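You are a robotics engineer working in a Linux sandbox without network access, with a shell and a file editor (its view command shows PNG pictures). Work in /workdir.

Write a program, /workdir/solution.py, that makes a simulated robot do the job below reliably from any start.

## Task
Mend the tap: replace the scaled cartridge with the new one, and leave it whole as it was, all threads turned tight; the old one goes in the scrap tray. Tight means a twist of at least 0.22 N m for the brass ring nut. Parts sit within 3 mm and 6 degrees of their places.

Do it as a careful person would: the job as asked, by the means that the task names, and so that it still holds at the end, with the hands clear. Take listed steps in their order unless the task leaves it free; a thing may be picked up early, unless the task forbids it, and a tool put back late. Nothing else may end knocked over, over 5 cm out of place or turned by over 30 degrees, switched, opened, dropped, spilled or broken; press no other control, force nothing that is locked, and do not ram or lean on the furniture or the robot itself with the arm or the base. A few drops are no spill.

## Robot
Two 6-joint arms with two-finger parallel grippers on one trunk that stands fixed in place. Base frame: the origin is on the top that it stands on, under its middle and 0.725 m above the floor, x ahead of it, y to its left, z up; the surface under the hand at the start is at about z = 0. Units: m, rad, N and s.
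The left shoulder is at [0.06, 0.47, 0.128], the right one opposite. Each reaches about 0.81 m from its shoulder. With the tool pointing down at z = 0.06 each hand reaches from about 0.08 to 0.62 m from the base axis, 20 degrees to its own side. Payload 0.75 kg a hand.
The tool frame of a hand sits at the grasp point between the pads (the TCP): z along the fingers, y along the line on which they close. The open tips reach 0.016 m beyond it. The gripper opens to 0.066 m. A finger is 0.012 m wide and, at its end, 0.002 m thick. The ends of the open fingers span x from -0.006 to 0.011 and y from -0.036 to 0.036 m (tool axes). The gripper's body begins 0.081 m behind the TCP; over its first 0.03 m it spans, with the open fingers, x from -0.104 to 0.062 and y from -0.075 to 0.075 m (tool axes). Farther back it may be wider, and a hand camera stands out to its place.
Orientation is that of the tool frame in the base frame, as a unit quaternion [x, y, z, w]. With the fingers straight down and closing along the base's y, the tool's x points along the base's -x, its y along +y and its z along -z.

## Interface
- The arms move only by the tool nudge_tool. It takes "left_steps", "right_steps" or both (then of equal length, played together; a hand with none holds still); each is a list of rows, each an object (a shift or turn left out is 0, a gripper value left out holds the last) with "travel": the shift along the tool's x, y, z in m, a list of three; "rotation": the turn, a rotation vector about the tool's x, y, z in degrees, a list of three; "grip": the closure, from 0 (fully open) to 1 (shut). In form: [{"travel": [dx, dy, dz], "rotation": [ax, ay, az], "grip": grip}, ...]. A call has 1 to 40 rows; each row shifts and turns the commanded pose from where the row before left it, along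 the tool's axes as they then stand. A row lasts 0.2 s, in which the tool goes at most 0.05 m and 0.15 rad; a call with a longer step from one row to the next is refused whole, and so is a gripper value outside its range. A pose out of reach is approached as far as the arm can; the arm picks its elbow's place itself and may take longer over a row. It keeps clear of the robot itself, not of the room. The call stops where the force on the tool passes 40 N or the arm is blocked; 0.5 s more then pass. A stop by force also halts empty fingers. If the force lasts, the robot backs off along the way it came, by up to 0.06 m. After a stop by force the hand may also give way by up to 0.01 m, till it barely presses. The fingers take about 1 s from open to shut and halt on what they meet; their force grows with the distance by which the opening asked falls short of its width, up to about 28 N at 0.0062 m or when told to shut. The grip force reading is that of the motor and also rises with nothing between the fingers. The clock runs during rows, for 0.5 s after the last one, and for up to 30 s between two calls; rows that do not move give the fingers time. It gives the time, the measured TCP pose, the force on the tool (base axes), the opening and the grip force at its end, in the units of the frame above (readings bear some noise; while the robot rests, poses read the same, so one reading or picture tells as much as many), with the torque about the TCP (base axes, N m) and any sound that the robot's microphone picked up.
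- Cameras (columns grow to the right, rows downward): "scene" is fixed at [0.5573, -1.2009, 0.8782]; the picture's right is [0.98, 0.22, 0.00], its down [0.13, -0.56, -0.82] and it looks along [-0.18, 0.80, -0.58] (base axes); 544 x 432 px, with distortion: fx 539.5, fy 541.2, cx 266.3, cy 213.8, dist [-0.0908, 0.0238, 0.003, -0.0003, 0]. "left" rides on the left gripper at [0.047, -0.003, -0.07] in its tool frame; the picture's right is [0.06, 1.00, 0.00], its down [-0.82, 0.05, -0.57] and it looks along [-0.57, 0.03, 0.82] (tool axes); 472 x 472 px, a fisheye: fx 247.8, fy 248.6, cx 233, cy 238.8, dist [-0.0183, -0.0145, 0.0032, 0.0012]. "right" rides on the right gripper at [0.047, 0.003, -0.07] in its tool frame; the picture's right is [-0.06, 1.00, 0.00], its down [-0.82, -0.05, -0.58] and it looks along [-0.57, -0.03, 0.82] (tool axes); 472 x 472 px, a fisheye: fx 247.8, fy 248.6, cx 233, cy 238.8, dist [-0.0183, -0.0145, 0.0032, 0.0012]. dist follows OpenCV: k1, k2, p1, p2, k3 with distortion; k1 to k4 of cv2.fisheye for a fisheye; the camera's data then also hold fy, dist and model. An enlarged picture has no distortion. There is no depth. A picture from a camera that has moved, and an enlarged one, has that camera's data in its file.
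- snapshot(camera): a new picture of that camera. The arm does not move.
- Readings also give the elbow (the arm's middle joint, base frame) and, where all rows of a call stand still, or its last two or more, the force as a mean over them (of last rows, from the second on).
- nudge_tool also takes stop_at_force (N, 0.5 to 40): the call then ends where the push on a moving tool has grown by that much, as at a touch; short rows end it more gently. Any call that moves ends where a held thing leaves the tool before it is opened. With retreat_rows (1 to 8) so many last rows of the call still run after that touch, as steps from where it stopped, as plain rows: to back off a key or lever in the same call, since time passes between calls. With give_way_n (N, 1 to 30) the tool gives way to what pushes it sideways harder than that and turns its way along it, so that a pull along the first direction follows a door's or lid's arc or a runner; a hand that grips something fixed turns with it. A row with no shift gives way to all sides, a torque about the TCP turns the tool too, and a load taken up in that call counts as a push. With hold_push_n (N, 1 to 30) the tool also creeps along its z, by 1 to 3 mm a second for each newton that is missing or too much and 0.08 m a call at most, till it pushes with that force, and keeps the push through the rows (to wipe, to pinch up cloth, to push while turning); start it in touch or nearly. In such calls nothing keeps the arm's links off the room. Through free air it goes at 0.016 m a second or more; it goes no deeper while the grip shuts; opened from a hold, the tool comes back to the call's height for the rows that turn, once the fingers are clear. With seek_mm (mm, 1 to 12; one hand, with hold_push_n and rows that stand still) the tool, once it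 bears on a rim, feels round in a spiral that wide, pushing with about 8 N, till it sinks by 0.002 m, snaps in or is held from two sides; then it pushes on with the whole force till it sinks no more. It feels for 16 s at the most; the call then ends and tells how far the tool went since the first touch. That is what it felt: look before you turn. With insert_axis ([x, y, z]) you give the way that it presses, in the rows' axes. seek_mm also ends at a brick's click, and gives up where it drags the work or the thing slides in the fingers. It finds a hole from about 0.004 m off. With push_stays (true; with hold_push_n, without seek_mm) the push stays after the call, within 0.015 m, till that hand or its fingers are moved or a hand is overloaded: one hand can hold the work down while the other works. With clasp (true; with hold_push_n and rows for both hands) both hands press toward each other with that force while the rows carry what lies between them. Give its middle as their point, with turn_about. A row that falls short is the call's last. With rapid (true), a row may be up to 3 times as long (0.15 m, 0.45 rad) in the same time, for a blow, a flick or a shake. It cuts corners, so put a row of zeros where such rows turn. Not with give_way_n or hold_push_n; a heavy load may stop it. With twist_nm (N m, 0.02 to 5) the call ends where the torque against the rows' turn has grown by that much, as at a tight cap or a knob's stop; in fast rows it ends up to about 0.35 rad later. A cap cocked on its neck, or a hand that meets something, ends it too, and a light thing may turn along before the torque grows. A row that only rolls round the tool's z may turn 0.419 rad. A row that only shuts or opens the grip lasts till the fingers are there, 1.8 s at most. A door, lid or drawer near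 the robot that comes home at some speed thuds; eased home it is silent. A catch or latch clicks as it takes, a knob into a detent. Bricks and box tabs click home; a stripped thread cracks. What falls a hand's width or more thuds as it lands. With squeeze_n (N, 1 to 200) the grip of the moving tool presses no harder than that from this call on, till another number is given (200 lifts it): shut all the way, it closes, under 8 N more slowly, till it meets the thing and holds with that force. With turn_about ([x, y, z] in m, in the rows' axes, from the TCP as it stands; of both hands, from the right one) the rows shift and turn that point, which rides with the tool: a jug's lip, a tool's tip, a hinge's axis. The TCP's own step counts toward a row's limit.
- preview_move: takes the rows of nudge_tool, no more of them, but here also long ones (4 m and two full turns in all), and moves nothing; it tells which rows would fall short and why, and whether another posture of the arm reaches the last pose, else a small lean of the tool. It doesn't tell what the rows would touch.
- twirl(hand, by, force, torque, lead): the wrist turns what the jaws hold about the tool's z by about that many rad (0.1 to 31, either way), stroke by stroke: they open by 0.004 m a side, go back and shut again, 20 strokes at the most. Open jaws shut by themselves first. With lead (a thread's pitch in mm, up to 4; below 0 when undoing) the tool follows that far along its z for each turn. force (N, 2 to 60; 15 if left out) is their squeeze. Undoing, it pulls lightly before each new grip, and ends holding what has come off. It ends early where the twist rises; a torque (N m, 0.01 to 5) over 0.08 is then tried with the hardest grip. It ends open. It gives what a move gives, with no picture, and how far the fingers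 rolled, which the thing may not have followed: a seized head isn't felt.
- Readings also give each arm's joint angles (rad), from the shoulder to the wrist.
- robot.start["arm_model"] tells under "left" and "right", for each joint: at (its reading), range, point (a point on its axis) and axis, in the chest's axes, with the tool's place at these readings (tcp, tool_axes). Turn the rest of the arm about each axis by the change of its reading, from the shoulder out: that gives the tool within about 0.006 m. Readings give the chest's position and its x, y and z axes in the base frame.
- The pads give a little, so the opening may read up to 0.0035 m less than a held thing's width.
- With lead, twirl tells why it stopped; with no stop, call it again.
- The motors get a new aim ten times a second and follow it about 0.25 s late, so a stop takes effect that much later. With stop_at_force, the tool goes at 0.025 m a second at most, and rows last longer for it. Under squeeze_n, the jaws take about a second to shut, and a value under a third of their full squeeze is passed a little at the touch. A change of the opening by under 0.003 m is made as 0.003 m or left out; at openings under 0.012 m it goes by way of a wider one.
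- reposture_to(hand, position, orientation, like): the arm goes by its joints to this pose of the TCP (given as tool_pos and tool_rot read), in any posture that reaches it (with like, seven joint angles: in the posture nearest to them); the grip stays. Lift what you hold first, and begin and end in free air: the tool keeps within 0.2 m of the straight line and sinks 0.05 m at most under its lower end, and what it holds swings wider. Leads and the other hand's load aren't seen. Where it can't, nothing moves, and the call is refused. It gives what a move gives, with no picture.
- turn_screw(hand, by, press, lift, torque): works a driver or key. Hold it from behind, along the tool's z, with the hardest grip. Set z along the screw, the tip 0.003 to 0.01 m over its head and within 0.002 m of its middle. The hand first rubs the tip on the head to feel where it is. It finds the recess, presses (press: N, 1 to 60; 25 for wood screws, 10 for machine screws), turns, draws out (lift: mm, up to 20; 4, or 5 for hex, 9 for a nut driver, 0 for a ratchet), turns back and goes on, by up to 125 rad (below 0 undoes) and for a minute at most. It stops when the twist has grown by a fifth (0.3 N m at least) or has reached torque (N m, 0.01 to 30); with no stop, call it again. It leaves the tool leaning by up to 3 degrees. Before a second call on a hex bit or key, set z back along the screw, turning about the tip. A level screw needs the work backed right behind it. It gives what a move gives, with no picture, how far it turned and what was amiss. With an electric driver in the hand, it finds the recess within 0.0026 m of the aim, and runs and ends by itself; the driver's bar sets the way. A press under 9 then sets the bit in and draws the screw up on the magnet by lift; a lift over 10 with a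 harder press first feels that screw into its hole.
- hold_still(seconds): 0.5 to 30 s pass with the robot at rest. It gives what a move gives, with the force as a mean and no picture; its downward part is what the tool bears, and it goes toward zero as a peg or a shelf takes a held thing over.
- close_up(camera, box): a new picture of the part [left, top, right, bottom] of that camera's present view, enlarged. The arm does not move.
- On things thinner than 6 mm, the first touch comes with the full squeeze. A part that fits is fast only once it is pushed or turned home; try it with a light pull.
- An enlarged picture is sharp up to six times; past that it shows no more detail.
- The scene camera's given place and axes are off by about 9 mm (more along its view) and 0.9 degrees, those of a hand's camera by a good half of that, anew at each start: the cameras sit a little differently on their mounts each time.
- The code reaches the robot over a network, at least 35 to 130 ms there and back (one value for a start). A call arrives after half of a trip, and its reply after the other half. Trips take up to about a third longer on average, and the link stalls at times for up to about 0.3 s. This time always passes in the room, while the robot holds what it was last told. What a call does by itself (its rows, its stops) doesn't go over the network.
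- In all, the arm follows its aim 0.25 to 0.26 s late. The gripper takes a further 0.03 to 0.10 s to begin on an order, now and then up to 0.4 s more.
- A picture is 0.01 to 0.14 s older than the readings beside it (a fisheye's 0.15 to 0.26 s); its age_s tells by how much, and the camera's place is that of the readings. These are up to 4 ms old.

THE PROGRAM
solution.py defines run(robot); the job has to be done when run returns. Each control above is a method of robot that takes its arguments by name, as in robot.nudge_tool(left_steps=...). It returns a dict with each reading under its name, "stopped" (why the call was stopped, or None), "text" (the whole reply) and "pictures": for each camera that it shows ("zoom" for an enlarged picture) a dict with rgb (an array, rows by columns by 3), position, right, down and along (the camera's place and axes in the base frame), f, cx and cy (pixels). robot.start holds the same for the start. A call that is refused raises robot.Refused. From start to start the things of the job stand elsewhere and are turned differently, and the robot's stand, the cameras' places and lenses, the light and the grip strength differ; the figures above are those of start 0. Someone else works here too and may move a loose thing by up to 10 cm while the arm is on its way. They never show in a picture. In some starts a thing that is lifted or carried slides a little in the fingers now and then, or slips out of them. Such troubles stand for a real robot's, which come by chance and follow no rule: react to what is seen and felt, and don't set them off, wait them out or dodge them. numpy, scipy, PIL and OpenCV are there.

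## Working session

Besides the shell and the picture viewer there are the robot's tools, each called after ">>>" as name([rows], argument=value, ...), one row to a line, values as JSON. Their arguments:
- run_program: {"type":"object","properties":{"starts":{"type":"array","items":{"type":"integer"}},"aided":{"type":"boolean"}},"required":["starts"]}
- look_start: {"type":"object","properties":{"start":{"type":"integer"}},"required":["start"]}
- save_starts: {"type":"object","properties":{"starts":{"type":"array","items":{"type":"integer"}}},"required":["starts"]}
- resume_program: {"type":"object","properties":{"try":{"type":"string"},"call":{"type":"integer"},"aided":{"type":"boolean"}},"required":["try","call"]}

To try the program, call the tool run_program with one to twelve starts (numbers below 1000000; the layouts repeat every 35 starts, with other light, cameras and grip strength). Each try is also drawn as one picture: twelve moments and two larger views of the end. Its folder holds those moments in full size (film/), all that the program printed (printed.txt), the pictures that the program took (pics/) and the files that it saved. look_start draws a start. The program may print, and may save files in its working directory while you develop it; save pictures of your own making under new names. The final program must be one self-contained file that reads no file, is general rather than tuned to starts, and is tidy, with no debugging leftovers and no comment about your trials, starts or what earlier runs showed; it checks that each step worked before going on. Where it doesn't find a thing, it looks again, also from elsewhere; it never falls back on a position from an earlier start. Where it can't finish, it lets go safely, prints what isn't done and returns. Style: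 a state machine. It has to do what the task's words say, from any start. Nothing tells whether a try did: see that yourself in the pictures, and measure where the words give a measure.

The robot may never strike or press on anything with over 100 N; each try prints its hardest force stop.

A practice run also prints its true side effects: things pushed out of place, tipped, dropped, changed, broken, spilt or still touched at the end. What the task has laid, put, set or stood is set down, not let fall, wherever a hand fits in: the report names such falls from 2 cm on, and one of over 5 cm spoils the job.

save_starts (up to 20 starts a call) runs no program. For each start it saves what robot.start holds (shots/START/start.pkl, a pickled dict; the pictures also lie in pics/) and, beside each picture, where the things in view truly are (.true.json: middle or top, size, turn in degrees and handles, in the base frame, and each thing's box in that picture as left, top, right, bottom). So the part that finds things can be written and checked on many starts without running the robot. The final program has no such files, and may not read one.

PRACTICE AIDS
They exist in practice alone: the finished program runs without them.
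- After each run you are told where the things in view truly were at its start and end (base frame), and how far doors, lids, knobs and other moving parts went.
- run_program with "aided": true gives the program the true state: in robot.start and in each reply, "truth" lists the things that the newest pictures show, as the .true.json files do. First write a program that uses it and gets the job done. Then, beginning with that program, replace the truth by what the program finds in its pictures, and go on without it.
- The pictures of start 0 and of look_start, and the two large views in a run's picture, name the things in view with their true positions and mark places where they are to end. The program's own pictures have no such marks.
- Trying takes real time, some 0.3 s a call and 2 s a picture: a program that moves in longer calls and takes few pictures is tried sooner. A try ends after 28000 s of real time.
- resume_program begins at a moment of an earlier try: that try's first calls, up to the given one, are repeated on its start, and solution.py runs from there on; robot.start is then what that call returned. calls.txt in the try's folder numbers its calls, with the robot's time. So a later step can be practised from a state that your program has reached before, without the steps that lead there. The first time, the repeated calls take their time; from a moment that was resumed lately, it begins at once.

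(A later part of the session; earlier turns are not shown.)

View /workdir/pics/a.png

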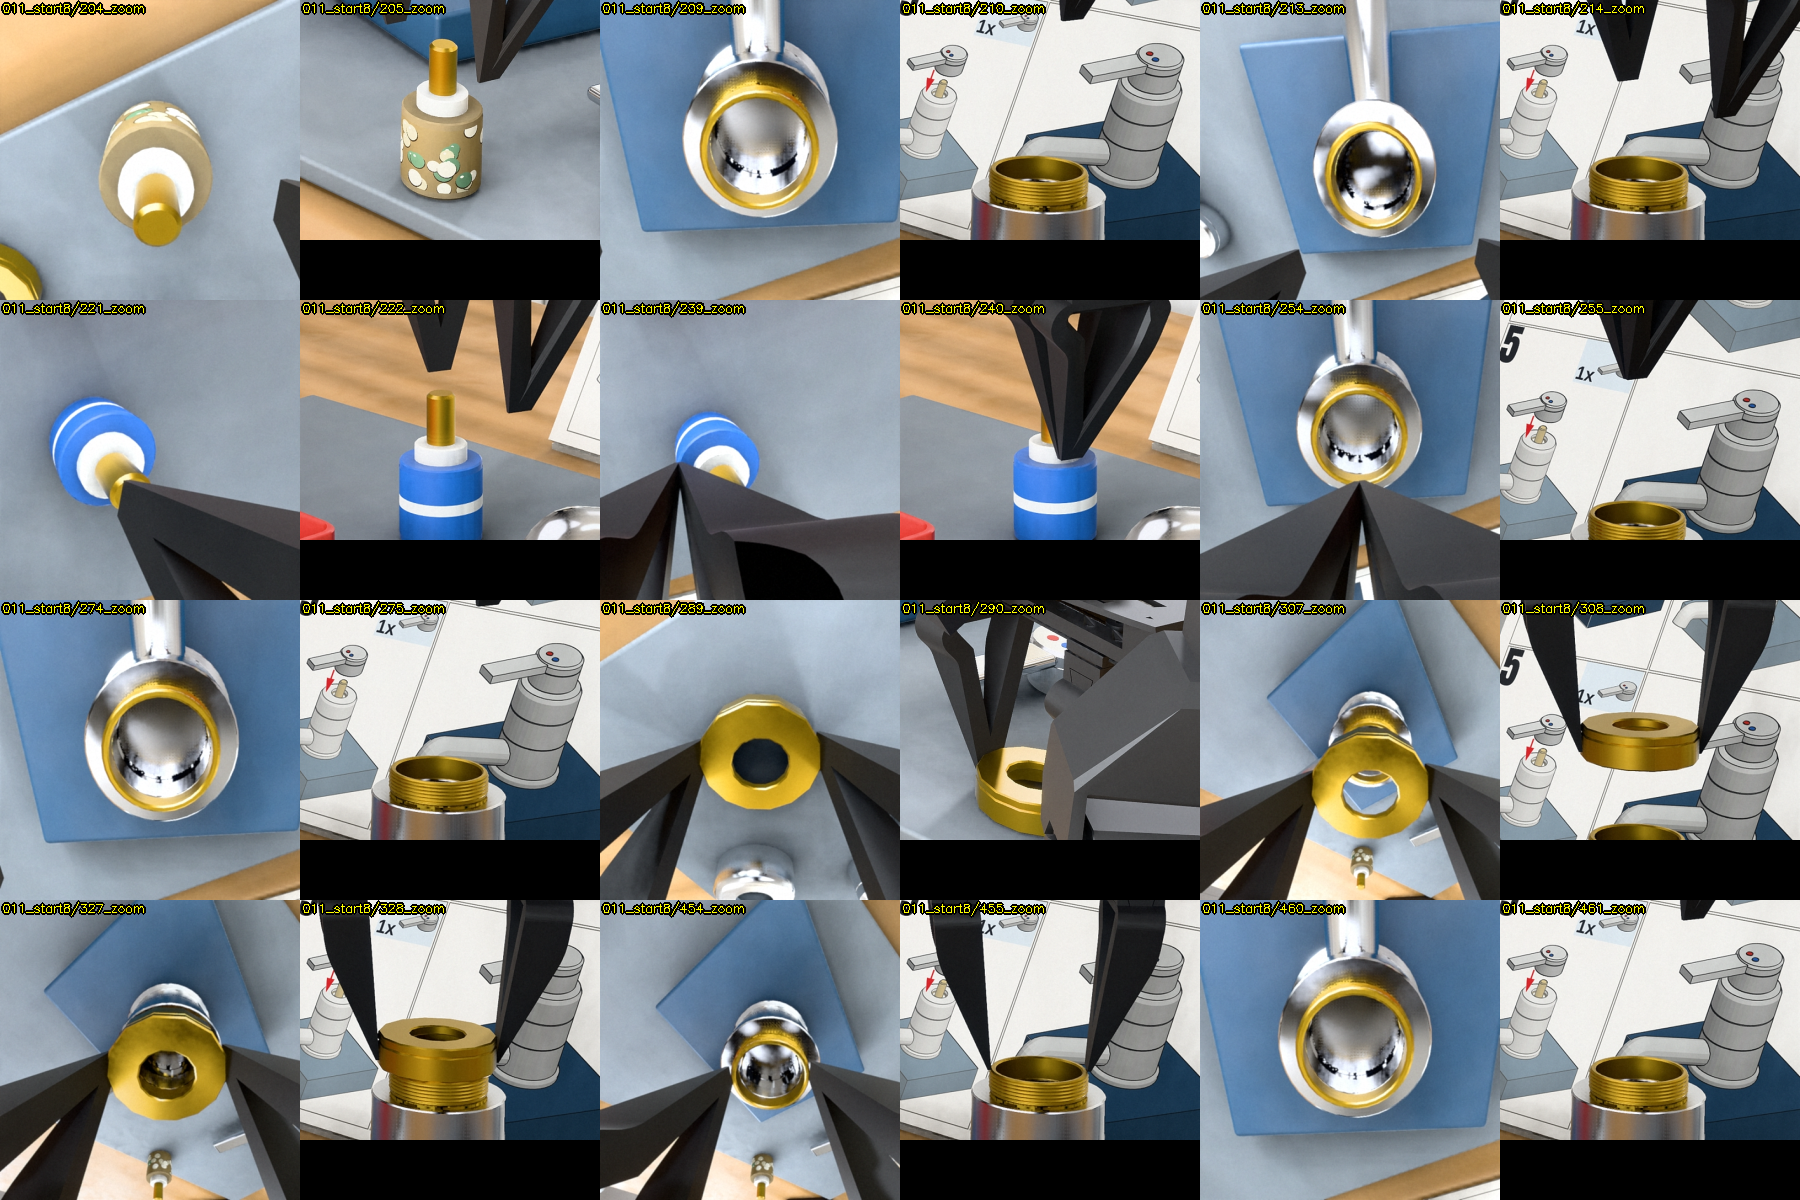

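```bash
cd /workdir; ls; ls dev runs tools; wc -l dev/*.py
```

```text
dev
pics
runs
shots
solution.py
start0
tools
dev:
a0.py
base0.py
fit0.pkl
fit24.pkl
fit27.pkl
fit8.pkl
fit9.pkl
k0.py
t1.py
t2.py
t3.py
t4.py
t5.py
t6.py
t7.py
v0.py
x0.py

runs:
003_start14
003_start8
004_start14
004_start8
005_start8
006_start0
006_start24
006_start27
006_start8
007_start0
007_start8
007_start9
008_start8
009_start8
010_start8
011_start8

tools:
mont.py
summ.py
   64 dev/a0.py
   49 dev/base0.py
   19 dev/k0.py
   16 dev/t1.py
   15 dev/t2.py
   26 dev/t3.py
   24 dev/t4.py
   22 dev/t5.py
   27 dev/t6.py
   32 dev/t7.py
  140 dev/v0.py
   62 dev/x0.py
  496 total
```

```bash
cd /workdir; cat dev/v0.py
```

```text
import numpy as np, cv2
from scipy.spatial.transform import Rotation as Rot
from scipy.ndimage import gaussian_filter1d
def pose(R=np.eye(3),p=(0,0,0)):
    M=np.eye(4); M[:3,:3]=R; M[:3,3]=p; return M
def twist(x): return pose(Rot.from_rotvec(x[3:6]).as_matrix(),x[:3])
def untwist(M): return np.r_[M[:3,3],Rot.from_matrix(M[:3,:3]).as_rotvec()]
inv=np.linalg.inv
def app(M,P): return np.asarray(P)@M[:3,:3].T+M[:3,3]
def unit(v): return v/np.linalg.norm(v,axis=-1,keepdims=True)
def rz(a): return Rot.from_euler('z',a).as_matrix()
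class View:
    def __init__(s,pic):
        s.rgb=pic['rgb'].astype(np.float32); s.f=np.array([pic['f'],pic.get('fy',pic['f'])]); s.c=np.array([pic['cx'],pic['cy']])
        s.model=pic.get('model'); s.dist=pic.get('dist')
        s.given=pose(Rot.from_matrix(np.c_[pic['right'],pic['down'],pic['along']]).as_matrix(),pic['position'])
    def project(s,P):
        P=np.asarray(P,float)
        if s.model=='fisheye':
            r=np.maximum(np.hypot(P[...,0],P[...,1]),1e-9); t=np.arctan2(r,P[...,2]); k=s.dist
            xy=P[...,:2]*(t*(1+k[0]*t**2+k[1]*t**4+k[2]*t**6+k[3]*t**8)/r)[...,None]
        else:
            xy=P[...,:2]/np.maximum(P[...,2:],1e-4)
            if s.model=='radial':
                r2=(xy**2).sum(-1,keepdims=True); xy=xy*(1+s.dist[0]*r2+s.dist[1]*r2**2)
        return xy*s.f+s.c
    def rays(s,uv):
        xy=(np.asarray(uv,float)-s.c)/s.f
        if s.model=='fisheye':
            d=np.maximum(np.linalg.norm(xy,axis=-1,keepdims=True),1e-9); t=d.copy(); k=s.dist
            for _ in range(8): t=d/(1+k[0]*t**2+k[1]*t**4+k[2]*t**6+k[3]*t**8)
            return np.concatenate([xy/d*np.sin(t),np.cos(t)],-1)
        return unit(np.concatenate([xy,np.ones_like(xy[...,:1])],-1))
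    def inside(s,uv,m=3):
        h,w=s.rgb.shape[:2]
        ok=(uv[...,0]>m)&(uv[...,1]>m)&(uv[...,0]<w-1-m)&(uv[...,1]<h-1-m)
        if s.model=='fisheye': ok&=np.linalg.norm((uv-s.c)/s.f,axis=-1)<1.05
        return ok
    def sample(s,uv):
        uv=uv.astype(np.float32)
        return cv2.remap(s.rgb,uv[...,0],uv[...,1],cv2.INTER_LINEAR,borderMode=cv2.BORDER_REPLICATE)
    def profiles(s,uv,n,reach,step=0.5):
        o=np.arange(-reach,reach+1e-6,step); t=n[:,::-1]*[1,-1]
        g=uv[:,None]+o[None,:,None]*n[:,None]
        return o,sum(s.sample(g+k*t[:,None]) for k in(-1,0,1))/3
PL=dict(hx=0.06,hy=0.07,z0=0.0133,z1=0.042,r=0.003)
def box_outline(eye,hx,hy,z0,z1,r,spacing=0.003):
    """points on the silhouette of a rounded box and outward normals"""
    mid=np.array([0,0,(z0+z1)/2]); h=np.array([hx,hy,(z1-z0)/2])-r; e=eye-mid
    P=[];N=[];D=[]
    for a in range(3):
        b,c=(a+1)%3,(a+2)%3
        for sb in(-1,1):
            for sc in(-1,1):
                if (sb*e[b]>h[b]+r)==(sc*e[c]>h[c]+r): continue
                t=np.linspace(-h[a]+0.002,h[a]-0.002,int(2*h[a]/spacing))
                p=np.zeros((len(t),3)); p[:,a]=t; p[:,b]=sb*h[b]; p[:,c]=sc*h[c]
                n=unit(np.cross(p-e,np.eye(3)[a])); n*=np.sign(n[:,b]*sb+n[:,c]*sc)[:,None]
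                P.append(p+r*n+mid); N.append(n); D.append(np.tile(np.eye(3)[a],(len(t),1)))
    return np.vstack(P),np.vstack(N),np.vstack(D)
def hidden(eye,P,caps):
    """which points lie behind one of the capsules (a,b,r)"""
    out=np.zeros(len(P),bool); d=unit(P-eye); L=np.linalg.norm(P-eye,axis=1)
    for a,b,r in caps:
        C=np.linspace(a,b,2+int(2*np.linalg.norm(np.subtract(a,b))/r))-eye
        t=d@C.T
        out|=(((C**2).sum(1)-t**2<r*r)&(t<L[:,None])&(t>0)).any(1)
    return out
def hid_cyl(eye,P,r,z0,z1):
    out=np.zeros(len(P),bool)
    for z in np.linspace(z0,z1,8):
        t=(z-eye[2])/(P[:,2]-eye[2]); q=eye[:2]+t[:,None]*(P[:,:2]-eye[:2])
        out|=(t>0)&(t<1)&((q**2).sum(1)<r*r)
    return out
def image_normals(v,M,P,N,D):
    uv=v.project(app(M,P)); t=unit(v.project(app(M,P+1e-4*D))-uv); n=t[:,::-1]*[1,-1]
    n*=np.sign(((v.project(app(M,P+1e-4*N))-uv)*n).sum(1))[:,None]
    return uv,n
def peak(o,g):
    i=np.clip(g.argmax(1),1,len(o)-2); k=np.arange(len(g)); a,b,c=g[k,i-1],g[k,i],g[k,i+1]
    return o[i]+np.clip(0.5*(a-c)/np.minimum(a-2*b+c,-1e-9),-1,1)*(o[1]-o[0]),b
def plate_edges(v,C,reach,lever=True,PL=PL):
    eye=C[:3,3]; P,N,D=box_outline(eye,**PL)
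    caps=[((-0.02,0,0.07),(-0.115,0,0.08),0.014)]
    hid=hid_cyl(eye,P,0.031,0.042,0.12)
    if lever: caps.append(((-0.02,0,0.14),(-0.07,0,0.14),0.013)); hid|=hid_cyl(eye,P,0.023,0.12,0.146)
    hid|=hidden(eye,P,caps)
    uv,n=image_normals(v,inv(C),P,N,D); k=~hid&v.inside(uv,6)
    P,uv,n=P[k],uv[k],n[k]
    if len(P)<10: return P[:0],uv[:0],n[:0],0
    o,pr=v.profiles(uv,n,reach+3)
    blue=np.log((pr[...,2]+8)/(pr[...,0]+8))
    g=-gaussian_filter1d(blue,2.5,axis=1,order=1,mode='nearest'); g[:,np.abs(o)>reach]=0
    off,st=peak(o,g); uv=uv+off[:,None]*n
    o,pr=v.profiles(uv,n,7); ins=pr[:,(o<-2.9)].mean(1); out=pr[:,o>2.9].mean(1)
    sig=pr[...,2]*((out[:,0]+1)/(out[:,2]+1))[:,None]-pr[...,0]
    g=-gaussian_filter1d(sig,2,axis=1,order=1,mode='nearest'); g[:,np.abs(o)>2.5]=0
    off,_=peak(o,g); uv=uv+off[:,None]*n
    con=np.log((ins[:,2]+8)/(ins[:,0]+8))-np.log((out[:,2]+8)/(out[:,0]+8))
    k=(con>0.15)&(out[:,1]>0.6*ins[:,1])&(ins[:,2]>1.1*ins[:,0])&v.inside(uv,6)
    return P[k],uv[k],n[k],len(P)
def solve(res,x0,scale,prior=None,iters=4):
    """robust Gauss-Newton; prior = sigma per parameter about 0"""
    x=np.array(x0,float)
    for _ in range(iters):
        r=res(x); J=np.array([(res(x+1e-6*e)-r)/1e-6 for e in np.eye(len(x))]).T
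        w=1/(1+(r/scale)**2)**2/scale**2
        H=J.T@(J*w[:,None]); g=J.T@(w*r)
        if prior is not None: H=H+np.diag(1/prior**2); g=g+x/prior**2
        x=x-np.linalg.solve(H,g)
    return x,res(x),H
def fit_plate(v,C,reaches=(30,15,8,4,3),lever=True,PL=PL):
    for reach in reaches:
        P,uv,n,tot=plate_edges(v,C,reach,lever,PL)
        if len(P)<20: return C,dict(n=0,tot=tot,rms=9,P=P,uv=uv,nn=n)
        Pc=app(inv(C),P)
        x,r,H=solve(lambda x:((v.project(app(twist(x),Pc))-uv)*n).sum(1),np.zeros(6),max(reach/3,0.7),np.array([.01]*3+[.03]*3))
        C=C@inv(twist(x))
    k=np.abs(r)<1
    return C,dict(n=k.sum(),tot=tot,rms=np.sqrt((r[k]**2).mean()),P=P[k],uv=uv[k],nn=n[k],H=H)
def blueness(v):
    im=cv2.GaussianBlur(v.rgb,(0,0),1.0); return np.log((im[...,2]+8)/(im[...,0]+8))
def coarse_plate(v,C,span=0.05):
    """shift the camera level so that the plate outline lies on the blue patch"""
    b=blueness(v); s=0.002; g=np.arange(-0.09-span,0.09+span+1e-9,s); X,Y=np.meshgrid(g,g)
    uv=v.project(app(inv(C),np.dstack([X,Y,0*X+0.04]))).astype(np.float32)
    top=cv2.remap(b,uv[...,0],uv[...,1],cv2.INTER_LINEAR); ok=v.inside(uv)
    m=np.clip((top-np.median(top[ok])-0.1)/0.2,0,1)*ok
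    k=np.arange(-0.09,0.0901,s); KX,KY=np.meshgrid(k,k); K=np.where((abs(KX)<0.06)&(abs(KY)<0.07),1,-2).astype(np.float32)
    sc=cv2.matchTemplate(m.astype(np.float32),K,cv2.TM_CCORR); i,j=np.unravel_index(sc.argmax(),sc.shape)
    return pose(p=[span-j*s,span-i*s,0])@C
def dots(v,C):
    out=[]
    for y,ch in((-0.005,2),(0.005,0)):
        P=app(inv(C),np.array([-0.008,y,0.145])); u=v.project(P); R=int(v.f[0]*0.0065/np.linalg.norm(P))
        if not v.inside(u,R+1): out.append([np.nan]*2); continue
        x,yy=int(u[0]),int(u[1]); w=v.rgb[yy-R:yy+R+1,x-R:x+R+1]; s=w[...,ch]-w[...,1] if ch==0 else w[...,2]-w[...,0]
        s=np.clip((s-np.median(s))/(s.max()-np.median(s)),0.3,0.7)-0.3; G=np.mgrid[-R:R+1,-R:R+1]
        out.append([x+(s*G[1]).sum()/s.sum(),yy+(s*G[0]).sum()/s.sum()])
    return np.array(out)
```

```bash
cd /workdir; cat dev/k0.py dev/a0.py dev/x0.py
```

```text
JOINTS=[0,1,3,4,5,6]
class Kin:
    def __init__(s,m,chest):
        s.at=np.array(m['at'])[JOINTS]; s.lim=np.array(m['range'])[JOINTS]; s.pt=np.array(m['point'])[JOINTS]+chest
        s.ax=unit(np.array(m['axis'])[JOINTS]); s.T0=pose(Rot.from_matrix(np.array(m['tool_axes']).T).as_matrix(),np.array(m['tcp'])+chest)
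    def fk(s,q,jac=False):
        Rs=Rot.from_rotvec(s.ax*(q-s.at)[:,None]).as_matrix(); M=np.eye(4); A=[];P=[]
        for R,p,a in zip(Rs,s.pt,s.ax):
            A.append(M[:3,:3]@a); P.append(app(M,p)); M=M@pose(R,p-R@p)
        M=M@s.T0
        if not jac: return M
        A=np.array(A); return M,np.c_[np.cross(A,M[:3,3]-np.array(P)),A].T
    def ik(s,T,q):
        q=q.copy()
        for _ in range(60):
            M,J=s.fk(q,True); e=np.r_[T[:3,3]-M[:3,3],Rot.from_matrix(T[:3,:3]@M[:3,:3].T).as_rotvec()]
            if np.abs(e).max()<1e-7: break
            d=np.linalg.solve(J.T@J+1e-8*np.eye(6),J.T@e); q+=d*min(1,0.4/np.abs(d).max())
        return q
import pickle,json
np.set_printoptions(precision=2,suppress=True,linewidth=200)
LOG=[]
def log(*a): LOG.append(' '.join(str(x) for x in a)); open('log.txt','w').write('\n'.join(LOG)+'\n')
def down(yaw): return rz(yaw)@np.diag([-1.,1,-1])
class Arm:
    def __init__(s,robot,side,st=None):
        st=st or robot.start
        s.robot=robot; s.side=side; s.K=Kin(st['arm_model'][side],np.array([0,0,0.128])); s.take(robot.start); s.qc=s.q.copy()
        s.v0=View(st['pictures'][side]); s.X0=inv(s.K.T0)@s.v0.given
        s.up=np.array([5.5,1,15,3,-3,3])/1000; s.dn=np.array([-7,-22,-2,-3,-8,-7])/1000
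    def take(s,r):
        s.r=r; k=s.side; q=np.array(r[k+'_joint angles'])[JOINTS]; M,J=s.K.fk(q,True); J=J[:3]
        s.q=q+J.T@np.linalg.solve(J@J.T+0.01*np.eye(3),np.array(r[k+'_tool_pos'])-M[:3,3])
        s.f=np.array(r.get(k+'_mean force',r[k+'_ft_force'])); s.t=np.array(r[k+'_ft_torque']); s.gap=r[k+'_finger_gap']; s.gf=r[k+'_grasp_force']
    def call(s,name,**kw):
        r=getattr(s.robot,name)(**kw); s.last=r; N[0]+=1
        if s.side+'_tool_pos' in r: s.take(r)
        if r['stopped']: log('STOP',r['stopped'])
        return r
    def path(s,Q,wait=0,grip=None,**kw):
        Q=list(Q); Q+=[Q[-1] if Q else s.qc]*wait
        while Q:
            rows=[]; A=s.K.fk(s.qc)
            for q in Q[:40]:
                B=s.K.fk(q); d=untwist(inv(A)@B); A=B
                rows.append({'travel':d[:3].round(8).tolist(),'rotation':np.degrees(d[3:]).round(7).tolist()})
            if grip is not None: rows[0]['grip']=grip
            s.qc=q.copy(); Q=Q[40:]
            r=s.call('nudge_tool',**{s.side+'_steps':rows},**kw)
            if r['stopped']: return r
        return r
    def line(s,q,step=0.03,astep=0.12,**kw):
        A,B=s.K.fk(s.qc),s.K.fk(q); n=int(max(1,np.ceil(np.linalg.norm(A[:3,3]-B[:3,3])/step),np.ceil((abs(q[5]-s.qc[5])+abs(q[0]-s.qc[0])+np.arccos(min(1,A[:3,2]@B[:3,2])))/astep)))
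        Q=[]
        for t in np.arange(1,n+1)/n:
            qq=s.qc+(q-s.qc)*t; M=s.K.fk(qq); M[:3,3]=A[:3,3]+t*(B[:3,3]-A[:3,3]); Q.append(s.K.ik(M,qq))
        return s.path(Q,**kw)
    def goto(s,qt,n=3,tol=np.array([1,1,1.2,2,2,6])/1000,**kw):
        for i in range(n):
            e=qt-s.q; m=np.abs(e)>tol
            if not m.any(): break
            q0=s.q.copy(); s.line(np.where(m,qt+np.where(e>0,s.up,s.dn),s.qc),wait=2,**kw)
            lag=s.qc-s.q; moved=np.abs(s.q-q0)>0.001
            new=np.where(moved,lag,lag+0.5*np.sign(e)*tol)
            s.up=np.where(m&(e>0),new,s.up); s.dn=np.where(m&(e<0),new,s.dn)
            if DBG: log('   goto',i,'e0',e*1000,'e',(qt-s.q)*1000,'lag',lag*1000)
    def grip(s,g,**kw): return s.call('nudge_tool',**{s.side+'_steps':[{'grip':g}]},**kw)
    def snap(s): return s.call('snapshot',camera=s.side)['pictures'][s.side]
    def zoom(s,box,cam=None): return s.call('close_up',camera=cam or s.side,box=[int(b) for b in box])['pictures']['zoom']
    def zoom_on(s,Pc,m=6):
        uv=s.v0.project(Pc); lo=np.clip(uv.min(0)-m,15,440); hi=np.clip(uv.max(0)+m,lo+20,460); return s.zoom([*lo,*hi])
    def szoom(s,c,p,h=0.06):
        d=np.array(p)-c['position']; z=d@c['along']
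        u=np.array([c['cx']+c['f']*(d@c['right'])/z, c['cy']+c['f']*(d@c['down'])/z]); h=h*c['f']/z
        return s.zoom([max(0,u[0]-h*1.25),max(0,u[1]-h),min(543,u[0]+h*1.25),min(431,u[1]+h)],'scene')
N=[0]; DBG=False
def T(r,name):
    for t in r['truth']:
        if t['name']==name and 'centre' in t: return t
def park_left(robot):
    l=Arm(robot,'left')
    if l.K.fk(l.q)[1,3]<0.35:
        l.line(l.K.ik(pose(down(0),[0.28,0.45,0.3]),l.q))
DOTS=np.array([[-.008,-.005,.145],[-.008,.005,.145]])
PTS=np.array([[x,y,0.04] for x in(-.06,.06) for y in(-.07,.07)]+[[0,0,0.145]])
class Ex:
    def __init__(s,robot):
        park_left(robot); s.a=a=Arm(robot,'right'); s.sc=robot.start['pictures']['scene']; s.data=[]; s.st=robot.start
        d=T(robot.start,'chrome dome'); s.W=W=pose(rz(np.radians(d['yaw']+90)),[*d['centre'][:2],0]); c=W[:3,3]
        s.az=np.arctan2(c[1]+0.47,c[0]-0.06)-np.radians(d['yaw']+90); s.x=np.zeros(16); s.lag=np.array([0,-8,5,0,-4,-2])/1000
        V=[]
        for dy,p,tl in [(0,[0,0,.24],[0,0]),(0,[-.04,.07,.22],[-.25,0]),(0,[-.04,-.07,.22],[.25,0]),(0,[.06,0,.22],[0,.3]),(0,[-.07,0,.22],[0,-.2]),(-70,[0,0,.18],[0,0]),(-140,[0,0,.18],[0,0]),(140,[0,0,.18],[0,0]),(70,[0,0,.18],[0,0]),(0,[0,0,.18],[0,0])]:
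            s.go(rz(s.az)@p,rz(s.az)@Rot.from_rotvec([*tl,0]).as_matrix()@down(np.radians(dy)))
            v=View(a.zoom_on(app(inv(s.cam()),PTS),14)); q=a.K.ik(v.given@inv(a.X0),a.q)
            C,f=fit_plate(v,coarse_plate(v,s.cam()),(25,15,8,4,3)); V.append([v,q,f,None])
        for it in range(3):
            G=[w for w in V if w[2]['n']>0.75*w[2]['tot'] or it>0 and w[2]['n']>40]
            def res(x):
                o=[]
                for v,q,f,u in G:
                    M=inv(s.cam(q,x)); o.append(((v.project(app(M,f['P']))-f['uv'])*f['nn']).sum(1))
                    if u is not None and np.isfinite(u).all(): o+=[(v.project(app(M,DOTS))-u).ravel()]*4
                return np.concatenate(o)
            for sc in((50,15,5,2) if it==0 else (2,1)): s.x,r,H=solve(res,s.x,sc,np.array([.02,.02,.03,.005]+[.02,.01,.01,.05,.05,.03]+[.005]*3+[.005]*3),2)
            for w in V:
                C,w[2]=fit_plate(w[0],s.cam(w[1]),(8,3)); w[3]=dots(w[0],C)
        log('calib',len(G),np.median(abs(r)),s.x[:4]*1000,np.degrees(s.x[4:10]),s.x[10:13]*1000,np.degrees(s.x[13:]))
    def base(s,x): return inv(s.W@pose(rz(x[2]),[x[0],x[1],x[3]]))
    def tool(s,q=None,x=None):
        x=s.x if x is None else x; q=s.a.q if q is None else q
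        return s.base(x)@s.a.K.fk(q+x[4:10])
    def cam(s,q=None,x=None):
        x=s.x if x is None else x
        return s.tool(q,x)@twist(x[10:16])@s.a.X0
    def ik(s,M):
        M=inv(s.base(s.x))@M; q=s.a.q.copy(); q[0]=np.arctan2(M[1,3]+.47,M[0,3]-.06); q[3]=0; q[5]=np.angle(np.exp(1j*(q[0]-np.arctan2(-M[1,0],-M[0,0]))))
        return s.a.K.ik(M,q)-s.x[4:10]
    def go(s,p,R=None,learn=0,**kw):
        s.R=s.R if R is None else R; s.p=np.array(p,float); r=s.a.line(s.ik(pose(s.R,s.p))+s.lag,wait=2,**kw)
        s.lag+=learn*(s.a.qc-s.a.q-s.lag); return r
    def descend(s,p,R,h=0.03,n=4):
        p=np.array(p,float); s.go(p+[0,0,h+0.02],R)
        for i,z in enumerate(np.linspace(h,0,n)): s.go(p+[0,0,z],learn=1 if i==0 else .5,step=.005)
    def trim(s,tol=.0005):
        for i in range(8):
            e=s.p-s.tool()[:3,3]; e[2]=0
            if np.linalg.norm(e)<tol: break
            s.lag+=s.ik(pose(s.R,s.p+0.8*e))-s.ik(pose(s.R,s.p)); s.go(s.p)
    def show(s,t):
        a=s.a; M=s.tool()
        log(N[0],t,'p',(M[:3,3]*1000).round(1),'tilt',np.degrees(M[:2,2]).round(1),'yaw',np.degrees(np.arctan2(-M[1,0],-M[0,0])).round(1),'lag',((a.qc-a.q)*1000).round().astype(int),'f',a.f.round(),'tz',a.t[2],'gap',a.gap,a.gf,{k:v for k,v in a.r.items() if not k.startswith(('left','right','chest')) and k not in('text','truth','pictures','time_s','stopped')} or '')
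    def look(s,tag,c=(0,0,.11),scene=True):
        a=s.a; c=np.array(c)
        s.data.append((tag,a.snap(),s.cam(),s.tool(),a.gap))
        P=c+np.array([[x,y,z] for x in(-.03,.03) for y in(-.035,.035) for z in(-.02,.02)])
        s.data.append((tag,a.zoom_on(app(inv(s.cam()),P)),s.cam(),s.tool(),a.gap))
        if scene: a.szoom(s.sc,app(s.W,c+[0,0,.01]),.05)
        for t in a.last['truth']:
            if 'centre' in t and not any(k in t['name'] for k in('board','leaf','door','tray','body')): log('     ',tag,t['name'],(app(inv(s.W),t['centre'])*1000).round(1),t['size'],t.get('yaw'),t.get('tilt'),t.get('foot_top_z'),{k:v for k,v in t.items() if k not in('name','centre','size','yaw','tilt','foot_top_z')} or '')
    def save(s): pickle.dump((s.st,s.W,s.x,s.data),open('data.pkl','wb'))
    def park(s,xy,dz,R=None):
        """dz: TCP height over the part's foot"""
        s.go([*s.p[:2],.2]); s.go([*xy,.2],down(0) if R is None else R); s.descend([*xy,.012+dz-.001],s.R); s.show('set'); s.a.grip(0); s.go([*xy,.1]); s.look('parked',(*xy,.025)); s.go([*xy,.2]); s.go([0,0,.2],down(0))
    def lever_off(e):
        e.descend([0,0,.140],down(0)); e.trim(); e.a.grip(1); z=e.tool()[2,3]; e.go([0,0,.18],step=.002); e.park([0.04,-.16],z-.121)
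```

```bash
cd /workdir; tail -n 60 solution.py | head -n 80 | tail -n 45; ls runs/011_start8 | head -20; ls runs/011_start8/pics | wc -l; cat tools/mont.py; ls shots/0 shots/0/*; python -c "
import pickle,json
st=pickle.load(open('shots/0/start.pkl','rb'))
print(st.keys()); print(json.dumps(st['arm_model']['right']))
"; nproc; free -g
```

```text
            if 'centre' in t and not any(k in t['name'] for k in('board','leaf','door','tray','body')): log('     ',tag,t['name'],(app(inv(s.W),t['centre'])*1000).round(1),t['size'],t.get('yaw'),t.get('tilt'),t.get('foot_top_z'),{k:v for k,v in t.items() if k not in('name','centre','size','yaw','tilt','foot_top_z')} or '')
    def save(s): pickle.dump((s.st,s.W,s.x,s.data),open('data.pkl','wb'))
    def park(s,xy,dz,R=None):
        """dz: TCP height over the part's foot"""
        s.go([*s.p[:2],.2]); s.go([*xy,.2],down(0) if R is None else R); s.descend([*xy,.012+dz-.001],s.R); s.show('set'); s.a.grip(0); s.go([*xy,.1]); s.look('parked',(*xy,.025)); s.go([*xy,.2]); s.go([0,0,.2],down(0))
    def lever_off(e):
        e.descend([0,0,.140],down(0)); e.trim(); e.a.grip(1); z=e.tool()[2,3]; e.go([0,0,.18],step=.002); e.park([0.04,-.16],z-.121)
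def run(robot):
    e=Ex(robot); a=e.a
    def where(n):
        a.snap(); t=T(a.last,n); return app(inv(e.W),t['centre']),np.radians(t['yaw']-T(robot.start,'chrome dome')['yaw'])
    try:
        e.lever_off()
        e.descend([0,0,.115],down(0)); e.trim(); a.grip(1); e.show('grip dome'); z=e.tool()[2,3]
        for zz in np.arange(.118,.14,.004): e.go([0,0,zz],step=.002); e.show('pull')
        e.go([0,0,.18],step=.004); e.look('dome lifted',(0,0,.16)); e.park([.04,-.25],z-.097)
        y=round((e.az-2.5)/(np.pi/6))*np.pi/6; z=.118
        for stroke in range(4):
            e.descend([0,0,z],down(y),h=.01,n=3); e.trim(); a.grip(1); e.show('grip nut')
            e.go([0,0,z+.004],down(y+2.6),astep=.14); e.go([0,0,z+.005],down(y+5.236),astep=.14); e.show('turn')
            z+=.00125
            if stroke<3: a.grip(0)
        e.go([0,0,.18],step=.004); e.look('nut lifted',(0,0,.16)); e.park([-.06,-.24],.019)
        e.descend([0.002,0,.135],down(0)); e.trim(); a.grip(1); e.show('grip old'); e.look('old')
        for zz in np.arange(.138,.16,.004): e.go([0.002,0,zz],step=.002); e.show('pull')
        e.go([0.002,0,.2],step=.004); e.look('old lifted',(0,0,.16)); e.park([-.12,-.16],.061)
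        e.look('empty'); e.go([0.03,0,.15]); e.look('empty'); e.go([0,0,.2]); e.go([-.05,.15,.2])
        p,_=where('new cartridge'); e.go([p[0],p[1],.12]); e.look('new',p); e.descend([p[0]+.002,p[1],.073],down(0)); e.trim(); a.grip(1); e.show('grip new'); e.look('new',p)
        e.go([*p[:2],.2]); e.go([.002,0,.2]); e.descend([.002,0,.176],down(0),h=.01,n=3); e.trim(); e.look('new over',(0,0,.13))
        for zz in np.arange(.172,.120,-.004): e.go([0.002,0,zz],step=.002); e.show('push')
        e.go([.002,0,.135]); a.grip(0); e.go([0,0,.2]); e.look('new in')
        e.go([-.06,-.24,.2]); p,yw=where('brass ring nut'); e.descend([*p[:2],.031],down((yw+.26)%(np.pi/6)-.26)); e.trim(); a.grip(1); e.show('grip nut'); e.look('nut',p)
        e.go([*p[:2],.2]); y+=5.236; e.go([0,0,.2],down(y)); e.descend([0,0,.162],down(y),h=.01,n=3); e.trim(); e.look('nut over',(0,0,.14))
        e.go([0,0,.14],step=.003); e.trim()
        for zz in np.arange(.136,.117,-.003): e.go([0,0,zz],step=.002); e.show('push')
        e.look('nut on'); z=.118
        for stroke in range(5):
            for i in range(1,11):
                e.go([0,0,z],down(y-.5236*i))
                if stroke in(0,3,4) or i==10: e.show('turn')
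                if a.t[2]>.35: break
            if a.t[2]>.35: break
            z=e.tool()[2,3]; a.grip(0); e.descend([0,0,z],down(y),h=.01,n=3); e.trim(); a.grip(1); z-=.002
        e.look('nut tight'); a.grip(0); e.go([0,0,.2]); e.go([0,0,.2],down(0)); e.look('nut tight')
    finally: e.save()
calls.txt
data.pkl
film
film.png
log.txt
pics
printed.txt
solution.py
144
import sys,cv2,numpy as np
# mont.py out cols cellw files...
out,cols,w=sys.argv[1],int(sys.argv[2]),int(sys.argv[3])
ims=[]
for f in sys.argv[4:]:
    im=cv2.imread(f); s=w/im.shape[1]
    im=cv2.resize(im,(w,int(round(im.shape[0]*s))),interpolation=cv2.INTER_AREA if s<1 else cv2.INTER_CUBIC)
    p=f.split('/'); lab=(p[1][-14:] if len(p)>2 else '')+'/'+p[-1][:-4]
    cv2.putText(im,lab,(2,12),0,0.4,(0,0,0),3);cv2.putText(im,lab,(2,12),0,0.4,(0,255,255),1)
    ims.append(im)
h=max(i.shape[0] for i in ims)
ims=[np.vstack([i,np.zeros((h-i.shape[0],w,3),np.uint8)]) for i in ims]
while len(ims)%cols: ims.append(np.zeros_like(ims[0]))
cv2.imwrite(out,np.vstack([np.hstack(ims[i:i+cols]) for i in range(0,len(ims),cols)]))
shots/0/start.pkl

shots/0:
pics
start.pkl

shots/0/pics:
000_left.json
000_left.png
000_left.true.json
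000_right.json
000_right.png
000_right.true.json
000_scene.json
000_scene.png
000_scene.true.json
dict_keys(['stopped', 'text', 'time_s', 'left_tool_pos', 'left_tool_rot', 'left_ft_force', 'left_ft_torque', 'left_finger_gap', 'left_grasp_force', 'left_joint angles', 'left_elbow', 'right_tool_pos', 'right_tool_rot', 'right_ft_force', 'right_ft_torque', 'right_finger_gap', 'right_grasp_force', 'right_joint angles', 'right_elbow', 'chest position', 'chest axes', 'pictures', 'arm_model'])
{"at": [0.63024, -0.14277, 0.0, 1.2973, 0.00122, 2.00661, 0.62814], "range": [[-3.05433, 3.05433], [-1.81514, 1.22173], [0.0, 0.0], [0.03491, 3.10669], [-3.05433, 3.05433], [-1.8326, 2.19911], [-3.05433, 3.05433]], "point": [[0.06, -0.47, -0.048], [0.06, -0.47, 0.0], [0.06, -0.47, 0.0], [0.0731, -0.4604, 0.3055], [0.2209, -0.3526, 0.3863], [0.2948, -0.2987, 0.4268], [0.2931, -0.2998, 0.322]], "axis": [[0.0, 0.0, 1.0], [-0.5893, 0.8079, 0.0], [0.0, 0.0, 0.0], [-0.5893, 0.8079, 0.0], [0.7389, 0.539, 0.4044], [-0.5897, 0.8076, 0.0011], [-0.0164, -0.0106, -0.9998]], "slides": [false, false, false, false, false, false, false], "tcp": [0.2916, -0.3008, 0.2271], "tool_axes": [[-0.9999, -0.0016, 0.0156], [-0.0018, 0.9999, -0.0106], [-0.0156, -0.0106, -0.9998]]}
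2
               total        used        free      shared  buff/cache   available
Mem:               3           0           3           0           0           3
Swap:              0           0           0
```

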